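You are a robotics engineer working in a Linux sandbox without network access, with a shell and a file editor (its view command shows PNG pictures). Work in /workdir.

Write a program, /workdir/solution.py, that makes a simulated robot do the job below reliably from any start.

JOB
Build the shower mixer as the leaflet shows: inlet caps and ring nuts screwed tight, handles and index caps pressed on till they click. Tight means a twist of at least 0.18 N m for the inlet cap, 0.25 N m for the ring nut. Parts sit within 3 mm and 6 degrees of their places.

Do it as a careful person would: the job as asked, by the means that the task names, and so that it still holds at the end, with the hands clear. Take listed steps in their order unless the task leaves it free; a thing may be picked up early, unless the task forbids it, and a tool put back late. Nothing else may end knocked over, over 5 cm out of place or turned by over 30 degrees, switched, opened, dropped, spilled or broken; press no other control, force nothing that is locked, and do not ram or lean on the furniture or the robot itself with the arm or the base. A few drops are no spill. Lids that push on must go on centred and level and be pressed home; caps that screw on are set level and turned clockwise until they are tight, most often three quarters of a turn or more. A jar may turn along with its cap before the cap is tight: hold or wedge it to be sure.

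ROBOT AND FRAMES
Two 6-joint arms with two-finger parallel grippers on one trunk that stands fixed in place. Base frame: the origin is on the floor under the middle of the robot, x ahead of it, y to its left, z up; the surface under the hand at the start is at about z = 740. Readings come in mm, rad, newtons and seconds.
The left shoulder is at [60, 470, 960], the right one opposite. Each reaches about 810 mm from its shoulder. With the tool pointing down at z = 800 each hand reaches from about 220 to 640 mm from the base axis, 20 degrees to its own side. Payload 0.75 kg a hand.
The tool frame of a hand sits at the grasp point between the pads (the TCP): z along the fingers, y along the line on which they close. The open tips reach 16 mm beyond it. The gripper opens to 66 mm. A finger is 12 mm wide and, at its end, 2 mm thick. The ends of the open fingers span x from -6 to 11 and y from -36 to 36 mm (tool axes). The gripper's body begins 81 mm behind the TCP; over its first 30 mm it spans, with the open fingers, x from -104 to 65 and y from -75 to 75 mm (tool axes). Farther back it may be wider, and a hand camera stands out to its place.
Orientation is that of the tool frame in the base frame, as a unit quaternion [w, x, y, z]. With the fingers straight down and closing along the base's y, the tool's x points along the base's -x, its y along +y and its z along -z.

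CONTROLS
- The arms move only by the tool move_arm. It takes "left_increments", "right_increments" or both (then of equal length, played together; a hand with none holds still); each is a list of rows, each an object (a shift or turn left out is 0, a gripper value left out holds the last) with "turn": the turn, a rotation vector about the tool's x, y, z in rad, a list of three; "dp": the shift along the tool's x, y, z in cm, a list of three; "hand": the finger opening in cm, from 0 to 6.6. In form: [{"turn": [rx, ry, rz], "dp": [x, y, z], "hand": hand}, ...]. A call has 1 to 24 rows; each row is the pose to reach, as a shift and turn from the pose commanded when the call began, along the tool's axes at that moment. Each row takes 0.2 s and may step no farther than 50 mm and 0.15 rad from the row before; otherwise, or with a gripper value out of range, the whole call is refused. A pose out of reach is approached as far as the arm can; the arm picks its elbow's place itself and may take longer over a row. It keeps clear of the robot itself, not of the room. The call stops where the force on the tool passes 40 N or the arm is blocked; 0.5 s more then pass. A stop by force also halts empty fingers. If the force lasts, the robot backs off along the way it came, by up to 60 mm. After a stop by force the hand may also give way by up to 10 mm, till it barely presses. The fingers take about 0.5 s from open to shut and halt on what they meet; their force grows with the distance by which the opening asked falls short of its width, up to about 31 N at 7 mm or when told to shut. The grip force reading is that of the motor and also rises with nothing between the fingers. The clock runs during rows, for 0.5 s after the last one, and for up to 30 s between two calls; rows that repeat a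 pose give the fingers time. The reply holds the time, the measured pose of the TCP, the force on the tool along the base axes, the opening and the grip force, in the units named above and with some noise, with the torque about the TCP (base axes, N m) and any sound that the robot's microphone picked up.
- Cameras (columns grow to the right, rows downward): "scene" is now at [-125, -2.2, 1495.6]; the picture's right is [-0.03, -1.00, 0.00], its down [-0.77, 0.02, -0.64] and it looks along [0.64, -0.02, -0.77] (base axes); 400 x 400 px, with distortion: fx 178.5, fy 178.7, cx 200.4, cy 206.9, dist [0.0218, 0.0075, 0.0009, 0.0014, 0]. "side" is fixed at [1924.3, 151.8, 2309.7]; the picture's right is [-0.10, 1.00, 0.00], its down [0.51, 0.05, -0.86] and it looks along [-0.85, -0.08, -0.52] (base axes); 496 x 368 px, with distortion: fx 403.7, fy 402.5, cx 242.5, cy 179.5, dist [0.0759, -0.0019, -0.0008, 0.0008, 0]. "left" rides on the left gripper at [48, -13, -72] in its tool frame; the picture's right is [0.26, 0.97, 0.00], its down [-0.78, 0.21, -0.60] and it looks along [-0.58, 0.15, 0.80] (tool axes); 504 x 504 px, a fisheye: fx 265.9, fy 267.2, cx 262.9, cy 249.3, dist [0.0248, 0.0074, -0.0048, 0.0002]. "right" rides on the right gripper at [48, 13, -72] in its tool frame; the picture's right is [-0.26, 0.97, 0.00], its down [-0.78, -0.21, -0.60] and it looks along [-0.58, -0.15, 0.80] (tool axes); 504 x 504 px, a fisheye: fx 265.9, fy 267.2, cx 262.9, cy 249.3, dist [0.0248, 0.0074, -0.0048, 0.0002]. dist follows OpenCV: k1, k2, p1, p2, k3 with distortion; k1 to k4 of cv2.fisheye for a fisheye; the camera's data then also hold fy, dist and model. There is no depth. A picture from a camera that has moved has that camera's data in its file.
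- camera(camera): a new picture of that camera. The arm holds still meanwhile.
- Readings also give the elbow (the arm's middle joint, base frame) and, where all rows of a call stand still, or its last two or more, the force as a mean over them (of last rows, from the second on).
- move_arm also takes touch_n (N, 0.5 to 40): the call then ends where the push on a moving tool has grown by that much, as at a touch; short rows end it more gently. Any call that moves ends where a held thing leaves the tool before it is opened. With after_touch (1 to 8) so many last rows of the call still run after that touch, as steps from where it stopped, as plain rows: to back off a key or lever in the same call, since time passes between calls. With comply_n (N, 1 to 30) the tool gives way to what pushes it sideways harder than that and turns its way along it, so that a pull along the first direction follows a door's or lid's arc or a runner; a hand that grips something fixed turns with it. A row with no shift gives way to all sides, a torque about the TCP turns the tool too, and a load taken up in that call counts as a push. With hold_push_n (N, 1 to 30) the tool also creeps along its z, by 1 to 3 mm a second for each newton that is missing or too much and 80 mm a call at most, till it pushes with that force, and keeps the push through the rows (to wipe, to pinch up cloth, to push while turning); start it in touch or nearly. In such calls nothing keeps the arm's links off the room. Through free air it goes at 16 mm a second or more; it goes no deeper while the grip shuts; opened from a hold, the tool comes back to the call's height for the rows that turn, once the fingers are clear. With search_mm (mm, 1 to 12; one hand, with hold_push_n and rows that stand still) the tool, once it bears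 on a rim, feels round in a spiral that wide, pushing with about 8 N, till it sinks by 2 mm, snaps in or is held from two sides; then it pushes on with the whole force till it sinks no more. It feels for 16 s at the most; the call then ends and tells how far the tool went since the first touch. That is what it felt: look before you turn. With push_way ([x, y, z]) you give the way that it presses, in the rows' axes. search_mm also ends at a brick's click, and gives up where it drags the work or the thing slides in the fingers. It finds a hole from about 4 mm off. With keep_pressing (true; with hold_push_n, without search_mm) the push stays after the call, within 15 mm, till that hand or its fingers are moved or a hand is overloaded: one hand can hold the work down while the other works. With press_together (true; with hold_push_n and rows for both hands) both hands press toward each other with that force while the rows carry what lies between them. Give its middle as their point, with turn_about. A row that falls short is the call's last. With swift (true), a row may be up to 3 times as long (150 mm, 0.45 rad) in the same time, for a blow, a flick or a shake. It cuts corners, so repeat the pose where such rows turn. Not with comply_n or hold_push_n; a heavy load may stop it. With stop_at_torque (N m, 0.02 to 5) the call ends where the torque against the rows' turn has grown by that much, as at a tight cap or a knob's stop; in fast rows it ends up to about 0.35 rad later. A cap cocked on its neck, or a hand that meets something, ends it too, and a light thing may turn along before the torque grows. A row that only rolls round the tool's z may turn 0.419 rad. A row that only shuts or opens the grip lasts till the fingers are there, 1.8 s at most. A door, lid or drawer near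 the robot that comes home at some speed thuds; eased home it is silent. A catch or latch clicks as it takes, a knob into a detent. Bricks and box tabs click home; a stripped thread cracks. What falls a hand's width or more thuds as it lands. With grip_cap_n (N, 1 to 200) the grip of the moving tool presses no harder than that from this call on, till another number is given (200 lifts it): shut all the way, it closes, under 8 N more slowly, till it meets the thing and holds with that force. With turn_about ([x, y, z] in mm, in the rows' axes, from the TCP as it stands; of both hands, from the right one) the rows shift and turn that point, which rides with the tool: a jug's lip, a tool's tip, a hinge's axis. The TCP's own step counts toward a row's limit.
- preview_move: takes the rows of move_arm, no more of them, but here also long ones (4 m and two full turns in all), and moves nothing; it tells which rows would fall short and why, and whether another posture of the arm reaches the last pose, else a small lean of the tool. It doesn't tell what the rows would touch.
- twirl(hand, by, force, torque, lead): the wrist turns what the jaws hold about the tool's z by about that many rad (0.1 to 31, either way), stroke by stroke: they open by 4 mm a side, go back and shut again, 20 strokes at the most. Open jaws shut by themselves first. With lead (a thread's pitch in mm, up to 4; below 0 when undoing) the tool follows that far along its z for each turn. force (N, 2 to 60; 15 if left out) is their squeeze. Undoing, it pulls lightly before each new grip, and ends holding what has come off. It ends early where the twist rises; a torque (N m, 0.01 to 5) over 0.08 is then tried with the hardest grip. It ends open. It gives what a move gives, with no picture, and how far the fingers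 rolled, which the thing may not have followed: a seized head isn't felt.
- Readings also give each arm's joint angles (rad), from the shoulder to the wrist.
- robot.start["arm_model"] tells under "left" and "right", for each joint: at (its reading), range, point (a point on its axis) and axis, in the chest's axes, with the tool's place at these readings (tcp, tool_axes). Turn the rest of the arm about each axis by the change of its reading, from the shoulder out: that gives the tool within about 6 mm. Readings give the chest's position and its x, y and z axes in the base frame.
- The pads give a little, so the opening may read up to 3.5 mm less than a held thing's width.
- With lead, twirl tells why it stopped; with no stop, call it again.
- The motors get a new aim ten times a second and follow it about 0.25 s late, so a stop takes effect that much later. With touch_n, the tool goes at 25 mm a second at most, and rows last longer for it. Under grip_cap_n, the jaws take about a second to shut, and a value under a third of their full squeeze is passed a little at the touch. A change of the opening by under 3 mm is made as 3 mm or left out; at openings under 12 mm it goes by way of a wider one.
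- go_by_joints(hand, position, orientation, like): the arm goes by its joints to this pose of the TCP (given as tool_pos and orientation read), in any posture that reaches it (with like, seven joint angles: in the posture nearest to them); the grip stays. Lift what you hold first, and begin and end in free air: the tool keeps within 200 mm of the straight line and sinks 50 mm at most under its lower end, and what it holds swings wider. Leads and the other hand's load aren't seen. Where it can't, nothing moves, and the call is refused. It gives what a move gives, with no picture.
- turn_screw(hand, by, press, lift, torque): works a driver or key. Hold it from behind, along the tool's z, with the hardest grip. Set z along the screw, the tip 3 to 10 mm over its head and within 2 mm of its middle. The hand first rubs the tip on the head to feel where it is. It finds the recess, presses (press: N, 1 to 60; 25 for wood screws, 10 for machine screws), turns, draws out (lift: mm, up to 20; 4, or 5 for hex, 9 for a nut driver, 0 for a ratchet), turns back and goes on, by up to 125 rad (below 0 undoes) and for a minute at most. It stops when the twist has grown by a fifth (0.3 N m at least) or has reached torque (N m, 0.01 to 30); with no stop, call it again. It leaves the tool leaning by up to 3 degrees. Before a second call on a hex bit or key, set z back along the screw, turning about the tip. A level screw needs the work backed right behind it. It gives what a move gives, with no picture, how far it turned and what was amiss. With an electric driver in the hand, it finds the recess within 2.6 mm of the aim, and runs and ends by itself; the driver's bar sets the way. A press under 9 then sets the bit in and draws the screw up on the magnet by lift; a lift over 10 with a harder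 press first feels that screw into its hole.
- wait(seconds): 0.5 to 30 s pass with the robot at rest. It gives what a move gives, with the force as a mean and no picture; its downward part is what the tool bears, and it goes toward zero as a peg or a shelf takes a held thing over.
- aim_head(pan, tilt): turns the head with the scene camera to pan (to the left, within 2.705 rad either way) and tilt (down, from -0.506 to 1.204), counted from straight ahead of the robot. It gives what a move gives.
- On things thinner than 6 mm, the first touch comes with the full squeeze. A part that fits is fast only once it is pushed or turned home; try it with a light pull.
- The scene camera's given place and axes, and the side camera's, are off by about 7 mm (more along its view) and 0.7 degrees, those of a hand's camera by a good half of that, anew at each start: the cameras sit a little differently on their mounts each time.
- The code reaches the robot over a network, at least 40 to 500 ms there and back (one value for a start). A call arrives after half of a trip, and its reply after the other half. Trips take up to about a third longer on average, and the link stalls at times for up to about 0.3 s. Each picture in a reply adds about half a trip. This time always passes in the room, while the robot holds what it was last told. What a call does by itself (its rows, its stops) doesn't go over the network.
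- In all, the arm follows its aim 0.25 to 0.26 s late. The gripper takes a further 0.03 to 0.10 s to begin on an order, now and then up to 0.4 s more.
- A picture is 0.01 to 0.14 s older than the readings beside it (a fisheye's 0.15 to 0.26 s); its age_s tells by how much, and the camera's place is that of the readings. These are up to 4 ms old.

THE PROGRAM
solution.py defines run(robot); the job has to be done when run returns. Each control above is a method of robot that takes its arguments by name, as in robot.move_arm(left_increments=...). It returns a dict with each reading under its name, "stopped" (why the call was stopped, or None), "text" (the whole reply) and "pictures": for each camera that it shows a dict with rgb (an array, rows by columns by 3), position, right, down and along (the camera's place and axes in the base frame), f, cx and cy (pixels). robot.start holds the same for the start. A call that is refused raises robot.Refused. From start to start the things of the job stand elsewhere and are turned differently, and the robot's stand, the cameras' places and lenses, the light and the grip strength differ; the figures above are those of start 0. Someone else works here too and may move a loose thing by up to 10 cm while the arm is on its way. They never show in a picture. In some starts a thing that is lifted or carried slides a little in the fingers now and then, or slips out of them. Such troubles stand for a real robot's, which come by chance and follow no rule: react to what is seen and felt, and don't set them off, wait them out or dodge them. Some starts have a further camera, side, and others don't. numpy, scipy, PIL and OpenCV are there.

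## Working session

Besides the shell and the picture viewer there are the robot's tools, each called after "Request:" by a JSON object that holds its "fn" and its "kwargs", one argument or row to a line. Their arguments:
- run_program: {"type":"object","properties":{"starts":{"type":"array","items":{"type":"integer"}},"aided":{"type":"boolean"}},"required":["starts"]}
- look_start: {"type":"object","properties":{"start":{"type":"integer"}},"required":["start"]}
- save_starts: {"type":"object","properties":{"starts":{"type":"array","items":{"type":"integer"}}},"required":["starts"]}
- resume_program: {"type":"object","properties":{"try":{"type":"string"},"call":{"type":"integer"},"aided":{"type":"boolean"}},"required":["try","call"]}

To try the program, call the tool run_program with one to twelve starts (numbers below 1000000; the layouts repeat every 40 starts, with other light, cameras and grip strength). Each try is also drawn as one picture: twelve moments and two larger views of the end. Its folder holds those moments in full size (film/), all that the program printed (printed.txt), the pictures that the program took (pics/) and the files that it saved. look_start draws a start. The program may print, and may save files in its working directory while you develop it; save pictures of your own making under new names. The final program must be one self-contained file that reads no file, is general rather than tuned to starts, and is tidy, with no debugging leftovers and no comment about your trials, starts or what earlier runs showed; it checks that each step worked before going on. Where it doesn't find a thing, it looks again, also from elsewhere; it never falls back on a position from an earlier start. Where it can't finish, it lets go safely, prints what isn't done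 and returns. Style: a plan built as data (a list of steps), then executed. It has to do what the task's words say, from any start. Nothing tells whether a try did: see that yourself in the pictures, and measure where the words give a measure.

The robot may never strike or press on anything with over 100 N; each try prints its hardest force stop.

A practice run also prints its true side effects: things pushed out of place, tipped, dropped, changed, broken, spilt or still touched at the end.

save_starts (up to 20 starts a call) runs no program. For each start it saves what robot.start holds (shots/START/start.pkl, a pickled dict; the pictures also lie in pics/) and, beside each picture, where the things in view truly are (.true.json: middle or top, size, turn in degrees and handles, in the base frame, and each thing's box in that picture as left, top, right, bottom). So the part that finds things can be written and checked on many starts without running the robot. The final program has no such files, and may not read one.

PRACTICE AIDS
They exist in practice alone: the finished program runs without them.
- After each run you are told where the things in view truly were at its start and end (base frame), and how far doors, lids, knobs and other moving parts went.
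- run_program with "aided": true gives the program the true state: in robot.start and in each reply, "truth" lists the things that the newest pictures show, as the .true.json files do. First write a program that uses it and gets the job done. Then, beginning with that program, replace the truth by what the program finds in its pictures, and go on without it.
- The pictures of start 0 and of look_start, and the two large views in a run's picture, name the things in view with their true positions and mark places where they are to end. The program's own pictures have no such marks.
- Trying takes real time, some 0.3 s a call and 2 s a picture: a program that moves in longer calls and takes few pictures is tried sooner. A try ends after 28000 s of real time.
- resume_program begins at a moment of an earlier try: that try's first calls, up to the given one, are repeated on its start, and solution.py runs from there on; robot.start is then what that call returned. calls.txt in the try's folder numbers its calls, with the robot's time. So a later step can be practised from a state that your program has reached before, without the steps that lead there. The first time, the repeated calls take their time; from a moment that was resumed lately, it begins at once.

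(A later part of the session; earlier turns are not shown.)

```bash
cd /workdir; cat dev/x8.py dev/common.py dev/v3.py dev/v2.py dev/mont.py dev/s1.py dev/t6.py; ls shots | head -50; ls start0 start0/pics; ls runs/016_start30
```

```text
def nearest(x,n):
    B=true_pose(x.tr('mixer body'))[:3,3]
    return np.array(max(x.robot.truth[n],key=lambda t:norm(t['centre']-B))['centre'])
def set_on(x,A,n,at,z,r,peg,th,e,seat,lean=0):
    H=x.pick(A,n,nearest(x,n),lean)
    for k in range(4):
        H,W=x.approach(A,n,H,at,z);p=apply(W,(*at,z))
        x.mate(A,H,p,r,peg,th,e,8);TAG[0]='mated';A.look();log(x.rel(n,at))
        d=x.bear(A,H,p,-6,seat-z,lag=6)
        if d<-2.5:break
        A.follow(A.route([x.tool_for(A,H,p+EZ*12)],4,0.05))
    TAG[0]='seated';A.look();log(x.rel(n,at));return H,p,d
def off(x,A,n,at,z):
    x.let_go(A,min(66,KINDS[n].width+14),40);TAG[0]='done';A.look();log('DONE',x.rel(n,at));x.on(n,at,z)
def main(robot):
    x=X(robot);x.drag();x.survey(x.R);x.R.go(home(x.R));A=x.L;x.survey(A);x.ckpt('dragged')
    for n,at,r in(('red cartridge',(-42,0),12.5),('blue cartridge',(42,0),10.6)):
        set_on(x,A,n,at,TOWER_TOP,r,True,0.11,2.5,30);off(x,A,n,at,30)
    x.ckpt('cartridges');x.d['top']=92;n='ring nut'
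    for at in((-42,0),(42,0)):
        H,p,d=set_on(x,A,n,at,TOWER_TOP,16.5,False,0.07,1.5,48)
        if at[0]<0:
            A.relax();A.grip(54);x.screw2(A,n,p-EZ*8,0.45,at,3)
            A.relax();a0=A.aim.copy()
            for j,st in enumerate((.006,.008,.012,.02,.02)):
                TAG[0]='K%d'%j
                for k in(-1,0,1,2,0):A.play([a0+np.eye(6)[j]*st*k]*2)
        off(x,A,n,at,47 if at[0]<0 else 51)
    A.go(moved(A.tool,EZ*60),home(A));x.ckpt('nuts');A=x.R;n='chrome sleeve'
    for at,z in(((-42,0),63),((42,0),67)):
        set_on(x,A,n,at,z,20,False,0.09,2.5,37,0.22);off(x,A,n,at,37.15)
    x.ckpt('sleeves')
    for n,m,at in(('red handle','red index cap',(-42,0)),('blue handle','blue index cap',(42,0))):
        H,p,d=set_on(x,A,n,at,90.3,4.5,False,0.14,2,60,0.22);x.ckpt(n[:3]+'h')
        for f in(8,14,20,26):
            x.press(A,f,8);A.look();log('press',f,(A.tool@H)[:3,3]-p,A.force,x.rel(n,at))
        A.resync();off(x,A,n,at,x.tr(n)['foot_top_z'][0]-740)
    x.ckpt('handles')
import sys,pickle,glob,json,time,os
sys.path.insert(0,'/workdir/dev')
def _load(names):
    for f in names: exec(compile(open(f).read(),f,'exec'),globals())
_load(sorted(glob.glob('/workdir/src/[a-z]_*.py')))
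from mont import mont
np.set_printoptions(suppress=True,linewidth=200,precision=2)
def pics(run):
    out=[]
    for k,e in pickle.load(open(f'/workdir/runs/{run}/log.pkl','rb')):
        if k=='pic':
            p=dict(list(e['reply']['pictures'].values())[0]);p['truth']=e['reply'].get('truth');p['last']=e['last'];p['tag']=e['tag'];p['side']=e['side'];out.append(p)
    return out
def truth(start,name):
    T={}
    for f in glob.glob(f'/workdir/shots/{start}/pics/*.true.json'):
        for t in json.load(open(f))['things']:
            if t['name']==name:T[tuple(t['centre'])]=flat_pose(t['centre'][0],t['centre'][1],t['foot_top_z'][0],np.radians(t['yaw']))
    return list(T.values())
def draw(view,items,box=None,s=3,gamma=1,flip=False):
    if box is None: box=(0,0,view.raw.shape[1],view.raw.shape[0])
    elif box=='auto':
        uv=np.vstack([view.outline(sh,T)[1] for sh,T in items]+[np.zeros((0,2))])
        if len(uv)==0: uv=np.array([[100,100],[400,400]])
        lo=np.maximum(uv.min(0)-15,0).astype(int);hi=(uv.max(0)+15).astype(int);box=(*lo,*hi)
        if s>20: s=s/max(hi-lo)
    im=(255*(view.raw[box[1]:box[3],box[0]:box[2],::-1]/255.)**gamma).astype(np.uint8)
    im=cv2.resize(im,None,fx=s,fy=s,interpolation=cv2.INTER_CUBIC)
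    for sh,T in items:
        X,uv,n,w,ids,place,h=view.peaks(sh,T,3)
        if not len(X):continue
        vote=(h*np.exp(-0.5*(place/0.8)**2)).max(1)
        for u,v in zip(uv,vote):
            cv2.circle(im,tuple(np.rint(((u-box[:2]+.5)*s-.5)*8).astype(int).tolist()),8,(0,255,0) if v>0.35 else (255,0,255),-1,cv2.LINE_AA,3)
    return im
def grid(p,box,s,name=None,gamma=1):
    im=cv2.resize((255*(p['rgb'][box[1]:box[3],box[0]:box[2],::-1]/255.)**gamma).astype(np.uint8),None,fx=s,fy=s,interpolation=cv2.INTER_CUBIC)
    if name:cv2.imwrite(name,im)
    return im
def shots(run):
    out=pickle.load(open(f'/workdir/runs/{run}/shots.pkl','rb'))
    return out
def mkview(s):
    v=View(s['pic'],s['white']);v.pose=s['pose'];v.gap=s['gap'];v.q=s['q'];v.mount=s['mount'];v.bare=v.blind.copy();v.blind|=finger_mask(v,s['mount'],s['gap']);return v
def tpose(t): return flat_pose(t['centre'][0],t['centre'][1],t['foot_top_z'][0],np.radians(t['yaw']))
from common import *
S=shots(sys.argv[1]);ims=[]
a,b=int(sys.argv[2]),int(sys.argv[3])
for s in S:
    if a<=s['call']<=b:
        v=mkview(s);it=[(BODY if n=='body' else KINDS[n].shape,T) for n,T in s['fits']]
        im=draw(v,it,(60,20,460,400),1.0 if len(sys.argv)<5 else float(sys.argv[4]));cv2.putText(im,f"{s['call']} {s['tag']}",(5,15),0,0.5,(0,0,255),1);ims.append(im)
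mont(ims[:12],'m.png',4)
from common import *
S=shots(sys.argv[1]);ims=[]
for s in S:
    if s['tag'].startswith(sys.argv[2]):
        v=mkview(s);it=[(BODY if n=='body' else KINDS[n].shape,T) for n,T in s['fits']]
        ims.append(draw(v,it,(60,20,460,400),1.3))
mont(ims[int(sys.argv[3]):int(sys.argv[4])],'m.png',3)
import sys,cv2,numpy as np
def mont(files,out,cols,scale=1.0,crop=None):
    ims=[]
    for f in files:
        im=cv2.imread(f) if isinstance(f,str) else f
        if crop: im=im[crop[1]:crop[3],crop[0]:crop[2]]
        im=cv2.resize(im,None,fx=scale,fy=scale,interpolation=cv2.INTER_CUBIC if scale>1 else cv2.INTER_AREA)
        ims.append(im)
    h=max(i.shape[0] for i in ims);w=max(i.shape[1] for i in ims)
    rows=(len(ims)+cols-1)//cols
    M=np.zeros((rows*h,cols*w,3),np.uint8)
    for k,i in enumerate(ims):
        M[k//cols*h:k//cols*h+i.shape[0],k%cols*w:k%cols*w+i.shape[1]]=i
    cv2.imwrite(out,M)
if __name__=='__main__':
    mont(sys.argv[4:],sys.argv[1],int(sys.argv[2]),float(sys.argv[3]))
from common import *
M=pickle.load(open('mounts.pkl','rb'));k=0
for st in (0,1,4,12,22,34):
  start=pickle.load(open(f'/workdir/shots/{st}/start.pkl','rb'));Tw=truth(st,'mixer body')[0];P=pics(f'007_start{st}')
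  class R: pass
  R.start=start
  for side in('left','right'):
    A=Arm(R,side);out=[];first=True;t=time.time()
    for p in P:
        if p['side']!=side or p['tag']!='body':continue
        A.take(p['last']);R.camera=lambda camera:{'pictures':{camera:p}}
        v=A.look()
        if first:A.find_fingers(v)
        f=search_body(v)
        if f is None:out.append('none');continue
        W=v.pose@f.pose
        if first:A.forget_body(W);first=False
        s=A.calibrate(v,f)
        out.append('%.2f/%.1f/%d/%d'%(f.support,labels_agree(v,f.pose),np.degrees(wrap(yaw_of(W)-yaw_of(Tw))),s))
    print(st,side,' '.join(out),np.degrees(A.state[:6]).round(1),A.state[6].round(1),round(time.time()-t,1),(A.mount[:3,3]-M[k][:3,3]).round(1));k+=1
from common import *
import lib0
for st in (0,12,34):
  start=pickle.load(open(f'/workdir/shots/{st}/start.pkl','rb'))
  P=pics(f'007_start{st}')
  for s in('left','right'):
    K=lib0.Kin(start,s);A=[];B=[];C=[]
    for p in P:
        if p['side']!=s:continue
        l=p['last'];Tt=pose(quat_matrix(l[s+'_orientation']),l[s+'_tool_pos']);G=pose(nearest_rotation(np.array([p['right'],p['down'],p['along']]).T),p['position'])
        pp,RR=K.fk(np.array(l[s+'_joint angles'])[lib0.J]);Tq=pose(RR,pp)
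        A.append(twist(inv(Tt)@G));B.append(twist(inv(Tq)@G));C.append(twist(inv(Tq)@Tt))
    k=np.r_[1,1,1,1e3,1e3,1e3]
    l=start;p=start['pictures'][s];Tt=pose(quat_matrix(l[s+'_orientation']),l[s+'_tool_pos']);G=pose(nearest_rotation(np.array([p['right'],p['down'],p['along']]).T),p['position'])
    print(st,s,'start',twist(inv(Tt)@G)*k)
    for n,X in(('tool->cam',A),('fk->cam',B),('fk->tool',C)):print('   ',n,np.mean(X,0)*k,np.std(X,0)*k)
print(start['arm_model']['left'])
0
1
10
11
12
13
14
15
16
17
18
19
2
20
21
22
23
24
25
26
27
28
29
3
30
31
32
33
34
35
36
37
38
39
4
5
6
7
8
9
start0:
pics

start0/pics:
000_left.json
000_left.png
000_right.json
000_right.png
000_scene.json
000_scene.png
000_side.json
000_side.png
calls.txt
ck_bluh.pkl
ck_cartridges.pkl
ck_dragged.pkl
ck_handles.pkl
ck_nuts.pkl
ck_redh.pkl
ck_sleeves.pkl
film
film.png
log.txt
pics
plays.pkl
printed.txt
shots.pkl
solution.py
```

View /workdir/start0/pics/000_scene.png

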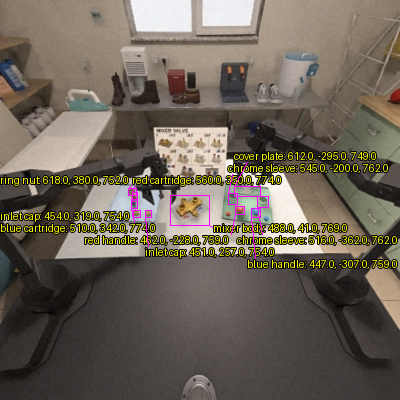

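```bash
cd /workdir; cut -c1-210 runs/016_start30/log.txt | grep -v "tight\|roll\|bear\|  call" | head -120; tail -3 runs/016_start30/calls.txt | cut -c1-200
```

```text
left cal 0.6 1.3 [563.09  22.23 740.  ] 77.62 [-0.01 -0.11  0.13  1.   -1.34 -1.87]
in [-0.88  1.13 -2.03]
grip 8.5 [ 4.2 -1.4  7.6]
drag 8.4 [17.8 -6.8 -4.1] [-14.34  -8.72  -2.17] {'name': 'mixer body', 'centre': [437.0, 30.0, 769.0], 'size': [176.0, 154.0, 58.0], 'yaw': 95.0, 'tilt': 0, 'foot_top_z': [740.0, 798.0]}
drag 7.3 [14.3 -5.2  0.2] [-15.84  -6.24  -3.88] {'name': 'mixer body', 'centre': [330.0, 31.0, 769.0], 'size': [176.0, 154.0, 58.0], 'yaw': 126.0, 'tilt': 0, 'foot_top_z': [740.0, 798.0]}
now [331.47  29.18 740.  ] {'name': 'mixer body', 'centre': [330.0, 31.0, 769.0], 'size': [176.0, 154.0, 58.0], 'yaw': 126.0, 'tilt': 0, 'foot_top_z': [740.0, 798.0]}
in [-1.25  0.51 -0.97]
grip 7.8 [ 3.3 -2.8 10.6]
drag 7.9 [16.1 -6.7 -5.5] [-17.79  -5.72  -1.11] {'name': 'mixer body', 'centre': [316.0, 30.0, 769.0], 'size': [176.0, 154.0, 58.0], 'yaw': 132.0, 'tilt': 0, 'foot_top_z': [740.0, 798.0]}
drag 7.9 [ 7.7 12.3  3.1] [-18.73  -8.55  -1.31] {'name': 'mixer body', 'centre': [305.0, 27.0, 769.0], 'size': [176.0, 154.0, 58.0], 'yaw': 137.0, 'tilt': 0, 'foot_top_z': [740.0, 798.0]}
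now [306.16  24.6  740.  ] {'name': 'mixer body', 'centre': [305.0, 27.0, 769.0], 'size': [176.0, 154.0, 58.0], 'yaw': 137.0, 'tilt': 0, 'foot_top_z': [740.0, 798.0]}
left cal 0.53 1.08 [308.16  24.09 740.  ] 136.67 [-0.07  0.35 -0.32  0.93 -1.26 -1.81]
right cal 0.64 6.74 [283.31  40.91 740.  ] 139.45 [ 0.    0.1  -0.44  6.36  1.48 -2.56]
CHECKPOINT dragged 81
find red cartridge 0.77 0.72 [509.37 364.18 743.64]
grasp miss [-1.06  2.71 -2.52]
   held fit 0.56 148
held gap 12.8 [-0.81  0.17  1.16 -0.64 -0.69  0.  ]
   held fit 0.34 151
   body fit 0.5 601 [-0.14  0.32 -0.37  0.    0.   -0.13]
   held fit 0.35 148
   body fit 0.5 595 [-0.   -0.17 -0.2   0.    0.    0.11]
   mate [1.77 0.19 4.28] [ 0.38 -0.03 -5.3 ] [-0.58  0.19 -8.72] [-8.  15.4 -0.5]
red cartridge: off [-0.45  0.07] z [ 48. 110.] tilt 1 yaw -63.0 body [305.  27.] 137
red cartridge: off [-1.13  0.8 ] z [30. 91.] tilt 1 yaw -64.0 body [305.  27.] 137
DONE red cartridge: off [-0.45  0.07] z [30. 91.] tilt 0 yaw -65.0 body [305.  27.] 137
find blue cartridge 0.7 0.61 [556.45 386.06 743.5 ]
grasp miss [-0.49  0.59 -0.03]
   held fit 0.55 129
held gap 12.4 [ 0.3  -0.03 -0.12  1.11  0.08 -0.  ]
   held fit 0.55 134
   body fit 0.55 562 [-0.25 -0.02  0.59  0.    0.   -0.06]
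   held fit 0.57 132
   body fit 0.56 579 [-0.04  0.14  0.06  0.    0.    0.01]
   mate [2.97 0.03 4.24] [ 0.69  0.8  -1.8 ] [ 0.12  0.26 -7.77] [-6.3  8.5  0.4]
blue cartridge: off [ 0.45 -0.07] z [ 49. 110.] tilt 1 yaw 162.0 body [305.  27.] 137
blue cartridge: off [-0.96 -0.02] z [30. 91.] tilt 1 yaw 162.0 body [305.  27.] 137
DONE blue cartridge: off [-0.96 -0.02] z [30. 91.] tilt 0 yaw 161.0 body [305.  27.] 137
CHECKPOINT cartridges 154
find ring nut 0.88 0.72 [630.39 371.89 744.23]
grasp miss [-0.08  0.53  0.35]
   held fit 0.68 96
held gap 37.6 [-0.16  0.6  -0.09  0.99  0.09  0.  ]
   held fit 0.53 96
   body fit 0.49 601 [ 0.35 -0.01 -0.08  0.    0.    0.11]
   held fit 0.51 97
   body fit 0.46 475 [-0.07 -0.41 -0.1   0.    0.    0.1 ]
   mate [-1.77  0.17  2.41] [ 1.18  0.38 -6.86] [ 0.62  0.42 -6.97] [-10.5  14.    2.3]
ring nut: off [-0.45  0.07] z [51. 67.] tilt 0 yaw -140.0 body [305.  27.] 137
ring nut: off [-0.45  0.07] z [51. 67.] tilt 0 yaw -140.0 body [305.  27.] 137
regrip [-0.29  0.68 -0.14]
regrip [ 0.34 -0.19 -1.03]
regrip [ 0.05  0.11 -0.47]
regrip [-0.27 -0.06  0.3 ]
ring nut: off [-0.45  0.07] z [47. 63.] tilt 0 yaw -164.0 body [305.  27.] 137
ring nut: off [-0.45  0.07] z [47. 63.] tilt 0 yaw -166.0 body [305.  27.] 137
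DONE ring nut: off [0.23 0.07] z [47. 63.] tilt 0 yaw -165.0 body [304.  30.] 138
find ring nut 0.89 0.85 [631.02 281.19 743.87]
grasp miss [-4.42  1.26  0.12]
   held fit 0.09 98
held gap 37.4 [ 0.45  0.35  0.54 -0.08  0.1  -0.  ]
   held fit 0.16 98
   body fit 0.49 634 [-0.54  3.45  0.84  0.    0.    0.69]
   held fit 0.12 96
   body fit 0.55 611 [-0.65  0.15  0.51  0.    0.   -0.06]
   mate [-1.02 -0.34  4.05] [ 4.77 -1.65  1.67] [ 4.83 -1.05  0.46] [-6.  13.6 14.5]
ring nut: off [-10.63   4.02] z [ 58. 101.] tilt 43 yaw -144.0 body [304.  30.] 138
ring nut: off [-9.22  3.95] z [ 54. 102.] tilt 53 yaw -142.0 body [304.  30.] 138
DONE ring nut: off [-8.55  3.2 ] z [ 53. 103.] tilt 54 yaw -142.0 body [304.  30.] 138
CHECKPOINT nuts 318
find chrome sleeve 0.95 0.75 [ 534.43 -351.02  745.  ]
grasp miss [ 0.49 -0.94  0.82]
   held fit 0.59 188
held gap 43.6 [ 0.25  0.07  0.8   1.44 -0.07 -0.  ]
   held fit 0.64 188
   body fit 0.46 657 [-1.04  3.04  0.72  0.    0.    0.68]
   held fit 0.62 187
   body fit 0.42 578 [ 0.05  0.24 -0.57  0.    0.    0.04]
   mate [-2.89 -1.34  4.89] [ 1.39 -0.69 -6.32] [ 0.82 -0.99 -7.45] [ -8.6 -13.7   0. ]
chrome sleeve: off [-0.52 -0.6 ] z [55. 92.] tilt 1 yaw -45.0 body [304.  30.] 138
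chrome sleeve: off [-0.52 -0.6 ] z [36. 73.] tilt 1 yaw -44.0 body [304.  30.] 138
DONE chrome sleeve: off [-0.52 -0.6 ] z [36. 72.] tilt 0 yaw -44.0 body [304.  30.] 138
find chrome sleeve 0.93 0.72 [ 539.12 -186.25  744.67]
grasp miss [-0.17 -0.21  0.13]
   held fit 0.59 188
held gap 43.5 [ 0.06  0.76  1.45  1.79  0.12 -0.  ]
   held fit 0.64 188
   body fit 0.57 747 [0.52 0.06 0.15 0.   0.   0.03]
   held fit 0.47 191
   body fit 0.55 729 [-0.41  0.45  0.08  0.    0.   -0.08]
   mate [ 0.9  -4.15  7.88] [ 3.74 -4.77  7.54] [ 4.08 -5.77  6.81] [ -5.5 -17.7  15. ]
chrome sleeve: off [-5.35 -3.34] z [ 67. 118.] tilt 13 yaw -53.0 body [304.  30.] 138
   held fit 0.28 199
   body fit 0.57 699 [ 0.2  -0.1  -0.2   0.    0.   -0.01]
   held fit 0.29 200
   body fit 0.55 676 [-0.15  0.29  0.29  0.    0.    0.05]
   mate [-2.67 -0.7   4.27] [ 2.12 -1.6   3.35] [ 1.98 -2.24  2.24] [ -6.6 -21.8  11.3]
chrome sleeve: off [-2.38 -0.66] z [ 64. 117.] tilt 16 yaw -53.0 body [304.  30.] 138
   held fit 0.24 202
   body fit 0.56 723 [ 0.06 -0.34 -0.05  0.    0.    0.08]
   held fit 0.24 204
   body fit 0.53 702 [0.1  0.11 0.22 0.   0.   0.07]
   mate [-2.4  -0.16  2.8 ] [ 2.12 -0.81  0.76] [ 1.59 -3.6  -1.48] [ -5.7 -16.5   6.5]
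chrome sleeve: off [-4.46  0.16] z [ 61. 114.] tilt 16 yaw -53.0 body [304.  30.] 138
   held fit 0.24 204
   body fit 0.54 753 [-0.25 -0.08 -0.18  0.    0.   -0.01]
   held fit 0.25 204
   body fit 0.54 710 [ 0.02  0.07 -0.11  0.    0.   -0.1 ]
   mate [-2.83 -0.38  3.61] [ 1.58 -1.79 -1.41] [ 1.23 -2.19 -3.02] [ -4.6 -19.2   7.6]
chrome sleeve: off [-3.72  0.83] z [ 61. 113.] tilt 14 yaw -54.0 body [304.  30.] 138
chrome sleeve: off [-4.46  0.16] z [ 60. 112.] tilt 14 yaw -54.0 body [304.  30.] 138
DONE chrome sleeve: off [-4.46  0.16] z [ 60. 112.] tilt 14 yaw -54.0 body [304.  30.] 138
CHECKPOINT sleeves 421
find red handle 0.96 0.82 [ 461.37 -225.73  744.33]
grasp miss [-1.47 -0.88 -1.76]
   held fit 0.81 145
held gap 38.9 [ 0.34 -0.27  0.58  0.51  0.01  0.  ]
   held fit 0.83 144
   body fit 0.4 825 [-0.03 -0.36  0.32  0.    0.   -0.02]
   held fit 0.82 144
519 839.3 s move_arm
520 839.5 s camera
521 840.9 s wait
```

```bash
cd /workdir; ls runs/002_start1 runs/004_start0 | head -40; ls pics; python3 -c "
import json,glob
for s in (0,5):
  T={}
  for f in glob.glob(f'shots/{s}/pics/*.true.json'):
    for t in json.load(open(f))['things']: T[(t['name'],tuple(t['centre']))]=t
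  for k,t in T.items(): print({a:b for a,b in t.items() if a!='box'})
  break
"
```

```text
runs/002_start1:
pics

runs/004_start0:
calls.txt
film
film.png
log.pkl
pics
printed.txt
solution.py
{'name': 'mixer body', 'centre': [488.0, 41.0, 769.0], 'size': [176.0, 154.0, 58.0], 'yaw': -54.0, 'tilt': 0, 'foot_top_z': [740.0, 798.0]}
{'name': 'mesh strainer', 'centre': [460.0, 429.0, 755.0], 'size': [13.0, 13.0, 22.0], 'yaw': -93.0, 'tilt': 0, 'foot_top_z': [744.0, 766.0]}
{'name': 'red cartridge', 'centre': [560.0, 350.0, 774.0], 'size': [25.0, 25.0, 61.0], 'yaw': -161.0, 'tilt': 0, 'foot_top_z': [744.0, 805.0]}
{'name': 'chrome sleeve', 'centre': [545.0, -200.0, 762.0], 'size': [50.0, 50.0, 36.0], 'yaw': -100.0, 'tilt': 0, 'foot_top_z': [744.0, 780.0]}
{'name': 'mesh strainer', 'centre': [457.0, 374.0, 755.0], 'size': [13.0, 13.0, 22.0], 'yaw': -93.0, 'tilt': 0, 'foot_top_z': [744.0, 766.0]}
{'name': 'blue cartridge', 'centre': [510.0, 342.0, 774.0], 'size': [21.0, 21.0, 61.0], 'yaw': -180.0, 'tilt': 0, 'foot_top_z': [744.0, 805.0]}
{'name': 'chrome sleeve', 'centre': [516.0, -362.0, 762.0], 'size': [50.0, 50.0, 36.0], 'yaw': -100.0, 'tilt': 0, 'foot_top_z': [744.0, 780.0]}
{'name': 'cover plate', 'centre': [612.0, -295.0, 749.0], 'size': [152.0, 58.0, 10.0], 'yaw': -100.0, 'tilt': 0, 'foot_top_z': [744.0, 754.0]}
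{'name': 'inlet cap', 'centre': [454.0, 319.0, 754.0], 'size': [28.0, 28.0, 21.0], 'yaw': -93.0, 'tilt': 0, 'foot_top_z': [744.0, 765.0]}
{'name': 'ring nut', 'centre': [618.0, 380.0, 752.0], 'size': [39.0, 39.0, 16.0], 'yaw': -93.0, 'tilt': 0, 'foot_top_z': [744.0, 760.0]}
{'name': 'red handle', 'centre': [462.0, -228.0, 759.0], 'size': [40.0, 40.0, 31.0], 'yaw': -100.0, 'tilt': 0, 'foot_top_z': [744.0, 775.0]}
{'name': 'red index cap', 'centre': [444.0, -166.0, 749.0], 'size': [24.0, 24.0, 11.0], 'yaw': -100.0, 'tilt': 0, 'foot_top_z': [744.0, 755.0]}
{'name': 'inlet cap', 'centre': [451.0, 257.0, 754.0], 'size': [28.0, 28.0, 21.0], 'yaw': -93.0, 'tilt': 0, 'foot_top_z': [744.0, 765.0]}
{'name': 'ring nut', 'centre': [613.0, 290.0, 752.0], 'size': [39.0, 39.0, 16.0], 'yaw': -93.0, 'tilt': 0, 'foot_top_z': [744.0, 760.0]}
{'name': 'blue handle', 'centre': [447.0, -307.0, 759.0], 'size': [40.0, 40.0, 31.0], 'yaw': -100.0, 'tilt': 0, 'foot_top_z': [744.0, 775.0]}
{'name': 'blue index cap', 'centre': [410.0, -359.0, 749.0], 'size': [24.0, 24.0, 11.0], 'yaw': -100.0, 'tilt': 0, 'foot_top_z': [744.0, 755.0]}
```

```bash
cd /workdir; cut -c1-210 runs/016_start30/log.txt | tail -42; cat runs/016_start30/printed.txt | cut -c1-400 | head -20
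```

```text
   bear -21 [  0.6    1.27 -15.35] [-1.6 -1.7 11.1]
   bear -26 [  0.96   1.81 -15.65] [ 0.4  1.4 19.4]
red handle: off [ 0.15 -1.35] z [ 74. 105.] tilt 0 yaw -63.0 body [304.  30.] 138
CHECKPOINT redh 451
press 8 [  0.87   1.65 -15.47] [ 0.7 -0.4 10.8] red handle: off [ 0.15 -1.35] z [ 74. 106.] tilt 0 yaw -63.0 body [304.  30.] 138
press 14 [  1.05   1.9  -15.69] [-1.9 -1.4 16.4] red handle: off [ 0.15 -1.35] z [ 74. 105.] tilt 0 yaw -63.0 body [304.  30.] 138
press 20 [  1.51   3.03 -16.6 ] [-4.4 -7.3 21.2] red handle: off [ 0.15 -1.35] z [ 74. 105.] tilt 1 yaw -62.0 body [304.  30.] 138
   call 458 move_arm {'hold_push_n': 26, 'push_way': [0.25539008234620175, 0.09877281015372637, 0.9617795162162355]} | heard: snap
press 26 [  4.39   7.7  -27.01] [-2.5 -2.4 28.6] red handle: off [ 0.9  -0.68] z [ 73. 104.] tilt 0 yaw -59.0 body [304.  30.] 138
DONE red handle: off [ 0.9  -0.68] z [ 73. 104.] tilt 0 yaw -58.0 body [304.  30.] 138
find blue handle 0.94 0.8 [ 458.77 -305.97  744.95]
grasp miss [3.51 1.18 7.97]
   held fit 0.04 112
held gap 33.1 [-0.23 -0.19 -0.12  0.03 -0.1  -0.  ]
   held fit 0.16 114
   body fit 0.12 687 [-1.34 -2.09  0.04  0.    0.    1.95]
   held fit 0.17 114
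   body fit 0.13 701 [-1.07  0.3  -0.08  0.    0.   -1.04]
   call 488 move_arm {} | stopped in row 5 (right hand): the held thing left the tool; the commanded pose is now the measured one
   mate [-3.98  3.24 -6.26] [ -7.28   4.77 -12.61] [2.29 2.77 2.  ] [ -5.4 -15.8  -1.1]
blue handle: off [-32.11 -27.43] z [24. 69.] tilt 158 yaw 77.0 body [302.  55.] 138
   bear -11 [-2.75  2.91 -1.15] [-0.4  1.2  3.7]
   held fit 0.12 69
   body fit 0.13 1003 [ 1.71  4.84 -0.05  0.    0.    2.3 ]
   held fit 0.14 78
   body fit 0.13 988 [ 0.88 -0.26  0.04  0.    0.   -0.67]
   mate [-1.14  0.88  5.67] [2.25 1.59 1.65] [2.17 1.75 0.86] [ -5.8 -17.2   0.6]
blue handle: off [-32.11 -27.43] z [24. 69.] tilt 158 yaw 77.0 body [302.  55.] 138
   bear -11 [-1.49  2.16 -3.14] [1.7 5.9 4.2]
blue handle: off [-32.11 -27.43] z [24. 69.] tilt 158 yaw 77.0 body [302.  55.] 138
CHECKPOINT bluh 508
press 8 [ -0.81   3.01 -26.71] [1.1 4.8 4.6] blue handle: off [-32.11 -27.43] z [24. 69.] tilt 158 yaw 77.0 body [302.  55.] 138
press 14 [ -0.11   3.91 -45.14] [ -4.2 -11.1  21.9] blue handle: off [-32.11 -27.43] z [24. 69.] tilt 158 yaw 77.0 body [302.  55.] 138
press 20 [ -0.25   3.97 -45.14] [ -3.8 -12.3  22.5] blue handle: off [-30.7 -27.5] z [24. 69.] tilt 158 yaw 77.0 body [303.  55.] 138
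   call 515 move_arm {'hold_push_n': 26, 'push_way': [0.1514212507515865, 0.10599865298266464, 0.9827695001302638]} | stops so far: 1, the hardest at 40 N / stopped in row 8 (right hand): the force on the tool 
press 26 [ -0.24   3.72 -45.16] [-0.4 -3.3  0.2] blue handle: off [-30.7 -27.5] z [24. 69.] tilt 158 yaw 77.0 body [303.  55.] 138
   call 517 move_arm {} | stops so far: 1, the hardest at 40 N
   call 518 move_arm {} | stops so far: 1, the hardest at 40 N
   call 519 move_arm {} | stops so far: 1, the hardest at 40 N
DONE blue handle: off [-30.9  -26.57] z [24. 69.] tilt 158 yaw 77.0 body [303.  56.] 137
   call 521 wait {'seconds': 0.5} | stops so far: 1, the hardest at 40 N
CHECKPOINT handles 521
```

View /workdir/runs/016_start30/film.png

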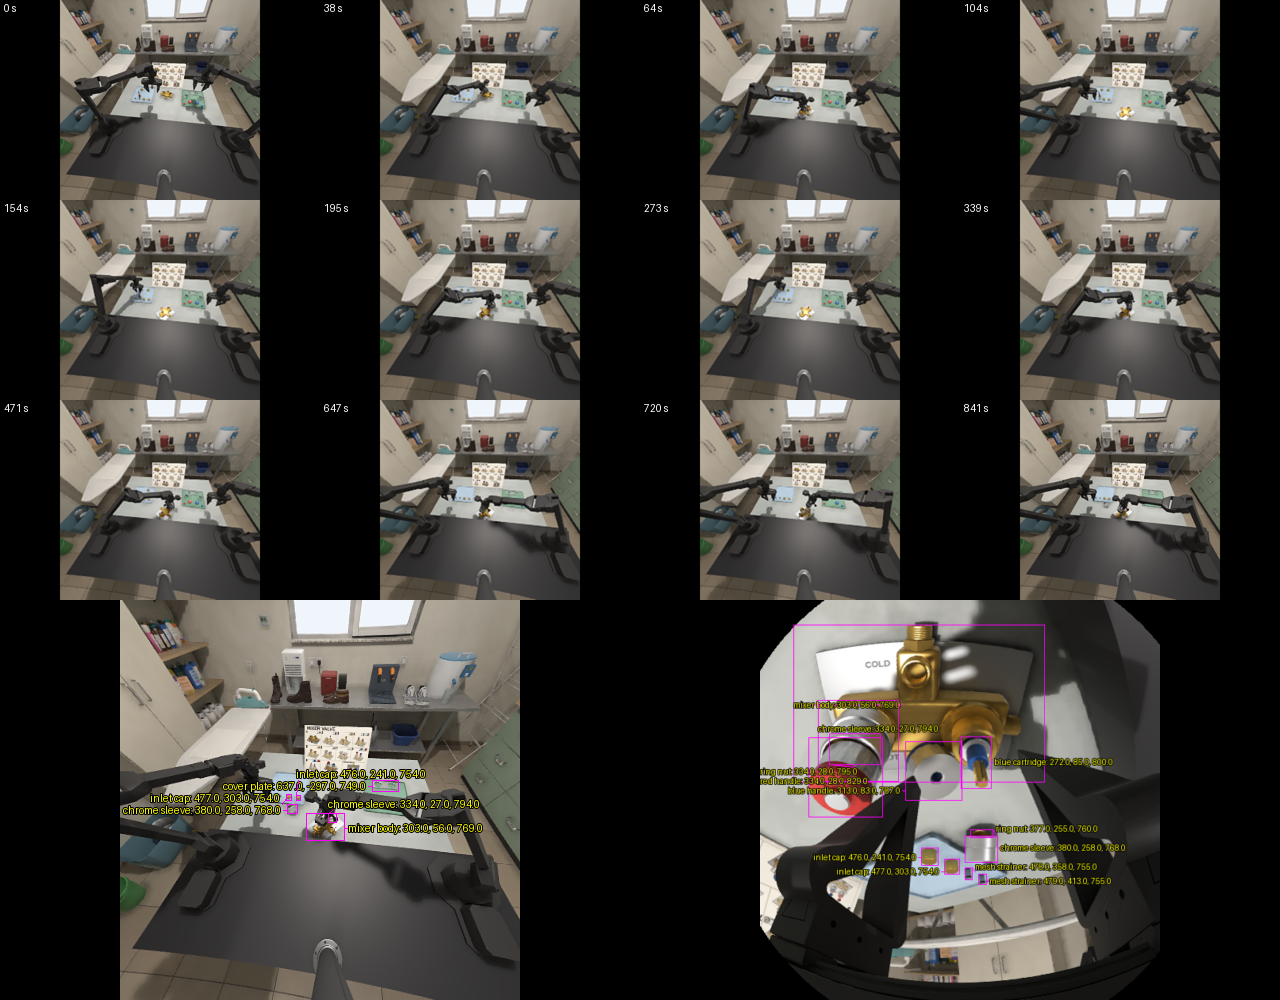

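```bash
cd /workdir/dev; cat > k4.py <<'E'
from common import *
for run in ('016_start30','016_start8','016_start21'):
    P=pickle.load(open(f'/workdir/runs/{run}/plays.pkl','rb'))
    first=min([p['call'] for p in P if p['stopped'] or 'hold_push_n' in p['o']]+[999])
    for side in('left','right'):
        Q=[p for p in P if p['side']==side]
        first=min([p['call'] for p in Q if p['stopped'] or 'hold_push_n' in p['o']]+[999])
        Q=[p for p in Q if p['call']<first]
        tau=np.array([p['J'].T@np.r_[p['F']/1000,p['M']] for p in Q]);e=np.array([p['aim']-p['q'] for p in Q])
        out=[]
        for j in range(6):
            c=np.polyfit(e[:,j],tau[:,j],1);out.append('%.0f %+.2f r%.2f'%(c[0],c[1],np.corrcoef(e[:,j],tau[:,j])[0,1]))
        print(run,side,first,len(Q),' | '.join(out))
P=pickle.load(open(f'/workdir/runs/016_start30/plays.pkl','rb'))
for p in P:
    if p['side']=='left' and (150<p['call']<166 or 225<p['call']<300):
        tau=p['J'].T@np.r_[p['F']/1000,p['M']]
        print(p['call'],p['tag'][:6],'S' if p['stopped'] else ' ',((p['aim']-p['q'])*1000).round().astype(int),tau.round(2),p['F'].round().astype(int))
E
python3 k4.py
```

```text
016_start30 left 233 168 -143 -0.10 r-0.90 | -41 -0.41 r-0.38 | -168 +0.50 r-0.50 | -9 -0.00 r-0.32 | 11 +0.17 r0.04 | -4 +0.01 r-0.45
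016_start30 right 452 113 -148 -0.42 r-0.77 | -112 -1.41 r-0.69 | -264 +0.01 r-0.78 | -8 +0.02 r-0.50 | 44 +0.21 r0.16 | 2 +0.01 r0.27
016_start8 left 214 133 -53 +0.07 r-0.33 | -32 -0.24 r-0.28 | -260 +0.16 r-0.58 | -1 +0.06 r-0.06 | 26 +0.20 r0.08 | -3 +0.01 r-0.37
016_start8 right 999 31 -152 +0.03 r-0.96 | -12 +0.13 r-0.12 | -199 +0.94 r-0.66 | -28 +0.27 r-0.67 | 127 +0.85 r0.42 | -3 -0.00 r-0.32
016_start21 left 224 145 -85 +0.05 r-0.40 | -56 -0.11 r-0.45 | -346 -0.26 r-0.79 | -4 -0.01 r-0.27 | 16 +0.48 r0.05 | -1 +0.01 r-0.24
016_start21 right 999 26 -153 -0.08 r-0.98 | -6 +0.17 r-0.05 | -372 +0.81 r-0.78 | -44 +0.04 r-0.78 | 75 +0.67 r0.17 | -3 +0.01 r-0.40
151 seated   [ -1 -10  -2   3   0  -2] [-0.01 -0.73 -1.49 -0.03 -0.6  -0.02] [ 2 -4  1]
152 seated   [  0 -30  -5   3   6   1] [ 0.22  2.61  0.96  0.06 -0.63 -0.01] [ 0 -1 -6]
155 done   [  0  10  -8 -16  -4   7] [ 0.82 -1.54 -0.38  0.15  0.45 -0.07] [-2 -1  4]
156 done   [  0   9  -8 -16  -2   7] [ 0.5  -0.8   0.23  0.09  0.66 -0.01] [-2  0  2]
158 find r   [ -1  13 -28 -14  18   5] [ 0.16  1.75  4.54  0.06  3.01 -0.04] [-17   3   2]
159 find r   [ -1   7 -12 -14  -2   4] [ 0.25 -0.15  1.52  0.05  1.56 -0.01] [-6  1  3]
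160 find r   [ -1  11 -15 -19   3   4] [-0.17 -0.79  1.75 -0.06  2.01  0.02] [-9  2  5]
161 find r   [ -1   2  -4 -17   0   5] [-0.39 -1.36  0.15 -0.02  0.86  0.05] [-3  1  4]
162 find r   [-1  2 -4 -9  0  5] [-0.21  1.76  4.17 -0.09  2.76 -0.04] [-15   3   2]
163 find r   [ -2   0   0 -11  -2   4] [ 0.12 -0.84  0.57 -0.02  0.94 -0.01] [-4  0  3]
164 find r   [ -2 -42  -2 -13   3  -1] [-0.32  2.77  0.84 -0.05 -0.66  0.02] [ 3  0 -6]
226 screw   [ 0  4 -1 -5 -1 -2] [0.13 1.92 4.37 0.12 2.88 0.02] [-8 13  0]
227 screw   [ 0  2  6  0 -6  6] [-0.3   1.12  3.43 -0.04  2.47  0.01] [-6 11  1]
228 screw   [ 0  2  6 -1 -6  6] [-0.02  0.57  2.61  0.02  2.01 -0.02] [-5  9  2]
229 screw   [ 0  1  8  5 -3 -2] [-0.29 -1.66 -2.2  -0.08 -1.   -0.01] [ 4 -6  2]
230 screw   [ 0  1  8  7  2 -5] [ 0.26 -0.27  0.45  0.03  0.37 -0.02] [-2  2  1]
231 screw   [ 1  0  9  6 -1 -4] [ 0.2  -2.5  -2.05 -0.23 -0.6   0.01] [ 2 -3  4]
232 screw   [ -1   6  -3  -3  -1 -10] [-0.    1.03  2.83  0.15  2.13  0.09] [-5  9  1]
233 screw S [    5   -38    15    -5   -10 -1111] [ 0.04  0.38  0.14 -0.19 -0.12 -0.28] [ 0  0 -1]
235 screw   [  0   0   0   0   0 -28] [ 0.09  0.7   1.06 -0.02  0.63  0.12] [-2  3  0]
237 screw   [  0   0   0   0   0 -45] [ 0.49 -2.03 -3.19  0.17 -1.75  0.28] [  4 -10   1]
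239 screw   [  0   0  -1  -1   1 -39] [-0.03 -2.05 -3.28  0.04 -1.84  0.27] [  5 -10   1]
241 screw   [  0   1  -2  -2   2 -40] [-0.09 -1.7  -3.18  0.04 -1.95  0.26] [  5 -10   0]
243 screw   [  1   2  -4  -3   3 -39] [ 0.61 -1.99 -3.18  0.23 -1.77  0.2 ] [  4 -10   1]
245 screw   [  1   2  -4  -3   2 -33] [ 0.41 -4.01 -4.54  0.36 -2.04  0.09] [  5 -11   5]
247 screw   [  0   3  -5  -3   4 -34] [-0.5   1.99  2.46 -0.12  1.26  0.21] [-3  6 -2]
249 screw   [  0   2  -5  -3   4 -43] [-0.13 -3.91 -4.92  0.24 -2.42  0.31] [  7 -12   4]
251 screw   [  0   3  -6  -3   3 -42] [-0.02  3.05  3.93  0.26  1.9   0.35] [-6 10 -3]
254 screw   [  1 -15   1  -4   0  -1] [ 0.46  2.    0.34  0.18 -0.77 -0.21] [ 1 -2 -5]
255 K0   [ -5 -15   1  -4   0  -5] [ 0.91  2.83  0.9   0.18 -0.64 -0.27] [ 0 -2 -6]
256 K0   [  1 -15   1  -4  -1  -8] [-0.16  2.52  0.34 -0.03 -0.89 -0.24] [ 3 -3 -6]
257 K0   [  6 -14   1  -2  -1 -13] [-0.82  1.63 -1.05 -0.12 -1.71 -0.15] [ 6 -6 -5]
258 K0   [ 11 -14   0   1   0 -18] [-1.36  3.14  1.55 -0.21 -0.26 -0.08] [ 2  2 -6]
259 K0   [ -2 -14   1   3  -1 -19] [-0.31  2.56 -0.05  0.05 -1.26 -0.12] [ 4 -5 -6]
260 K1   [ -2 -22   0   3  -1 -20] [ 0.83  1.84 -1.67  0.22 -2.23 -0.1 ] [  5 -11  -6]
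261 K1   [ -2 -11  -7   3   7 -20] [ 0.04 -1.91 -4.4  -0.04 -2.85 -0.07] [  8 -14   0]
262 K1   [ -1  -3  -7   1   7 -21] [ 0.2   4.28  4.07 -0.15  1.47 -0.09] [-5  8 -6]
263 K1   [ -1   3  -1   1   1 -21] [-0.72  3.96  5.44 -0.17  2.81  0.01] [-7 15 -4]
264 K1   [ -1 -13  -1   1   1 -20] [ 0.39  3.2   1.56  0.26 -0.22  0.  ] [-1  0 -6]
265 K2   [ -1 -17  -6   1  -7 -20] [-0.02  9.21  9.28  0.04  3.89  0.03] [-11  19 -12]
266 K2   [ -1 -15   2   1  -2 -20] [ 0.18 -2.37 -4.76 -0.09 -2.96 -0.03] [  8 -15   0]
267 K2   [ -1 -13  10   1   1 -20] [ 0.28 -0.1  -2.79 -0.11 -2.55 -0.01] [  6 -11  -3]
268 K2   [ -1  -7  11   1  13 -21] [-0.16 -3.5  -6.89 -0.08 -4.4   0.  ] [ 12 -20   0]
269 K2   [  0  -9  -7   1   3 -24] [-0.    5.94  4.62  0.13  1.38  0.01] [-4  6 -9]
270 K3   [ -4 -10  -6  -8   2 -29] [0.57 7.47 7.26 0.73 2.85 0.2 ] [-10  13 -10]
271 K3   [ -2 -10  -6   8   1 -26] [ 0.13  3.78  2.57 -0.13  0.69 -0.  ] [-1  2 -6]
272 K3   [  4 -10  -4  12  -1 -18] [-0.44  5.96  5.86 -0.46  2.31 -0.14] [-6 12 -8]
273 K3   [  7 -10  -4  22   0 -17] [-2.23  0.69 -0.78 -1.34 -0.9  -0.13] [ 7 -3 -2]
274 K3   [  3 -10  -4  -6   0 -23] [-0.4  -0.84 -2.97  0.28 -2.1   0.08] [  7 -10  -1]
275 K4   [  3 -10  -4  -6 -19 -23] [0.05 2.75 3.4  0.23 1.99 0.12] [-4  7 -2]
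276 K4   [  3 -10  -4  -6   0 -23] [-0.19  3.74  3.01  0.15  0.77  0.08] [-3  5 -6]
277 K4   [  1 -10  -4  -1  19 -25] [-0.6   3.47 -0.02  0.13 -1.89  0.13] [ 4 -6 -9]
278 K4   [  1 -10  -4  -1  26 -26] [-0.03 -1.46 -6.24 -0.06 -5.02 -0.03] [ 13 -21  -4]
279 K4   [  1  -8  -7  -1 -10 -26] [-0.29 -3.   -3.76  0.16 -1.67  0.07] [  6 -10   3]
280 K4   [  0 -15   1  -2  -1  -3] [ 0.09  0.75 -0.76  0.02 -1.23 -0.23] [ 2 -4 -3]
281 K4   [  0 -14   0  -2  -1 -19] [-0.48  0.48 -0.87 -0.12 -1.12  0.01] [ 3 -4 -2]
282 K4   [  1 -24 -11   2   7 -16] [-0.44  2.62  1.1  -0.12 -0.46  0.01] [ 1  0 -6]
284 done   [  4  37 -59 -13  23 -11] [-0.23 -0.76  0.89 -0.13  1.2  -0.03] [-5  2  3]
286 find r   [  7  41 -70 -15  24 -12] [0.45 1.42 3.88 0.14 2.78 0.01] [-13   3   2]
287 find r   [  7  41 -69 -14  28 -14] [-0.28  0.47  2.94 -0.07  2.37  0.01] [-10   4   3]
288 find r   [  8  47 -71 -20  31 -10] [ 0.12 -1.03  1.64  0.05  1.85  0.08] [-8  2  5]
289 find r   [  8  51 -82 -12  32 -17] [ 0.24 -0.93  2.73  0.    2.71  0.06] [-13   4   7]
290 find r   [  8  46 -73 -10  37 -15] [-0.29 -0.29  2.95 -0.24  2.32 -0.08] [-14   5   5]
291 find r   [  7  46 -75 -17  53   1] [-0.61 -2.59 -0.64 -0.28  0.19 -0.1 ] [-4  2  5]
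292 find r   [  6  45 -70 -20  43  -2] [ 0.   -1.35  0.98 -0.    1.14  0.  ] [-8  3  5]
293 find r   [  6  42 -67 -15  22 -13] [-0.22 -0.14  1.94  0.01  1.79  0.03] [-8  3  4]
294 find r   [  6  41 -71  -8  35 -18] [-0.36 -2.21 -0.92 -0.22  0.2  -0.07] [0 1 4]
295 find r   [  6  39 -67 -10  33 -14] [-1.07 -2.49 -0.95 -0.29  0.26  0.01] [0 2 5]
296 find r   [  6  -6 -66 -14  28  -4] [ 0.62  3.41  1.47  0.13 -0.29 -0.04] [ 1 -1 -7]
298 bring    [ -3  18  -1  13  -2 -38] [-0.42 -1.21 -0.71 -0.04  0.15  0.06] [1 0 3]
```

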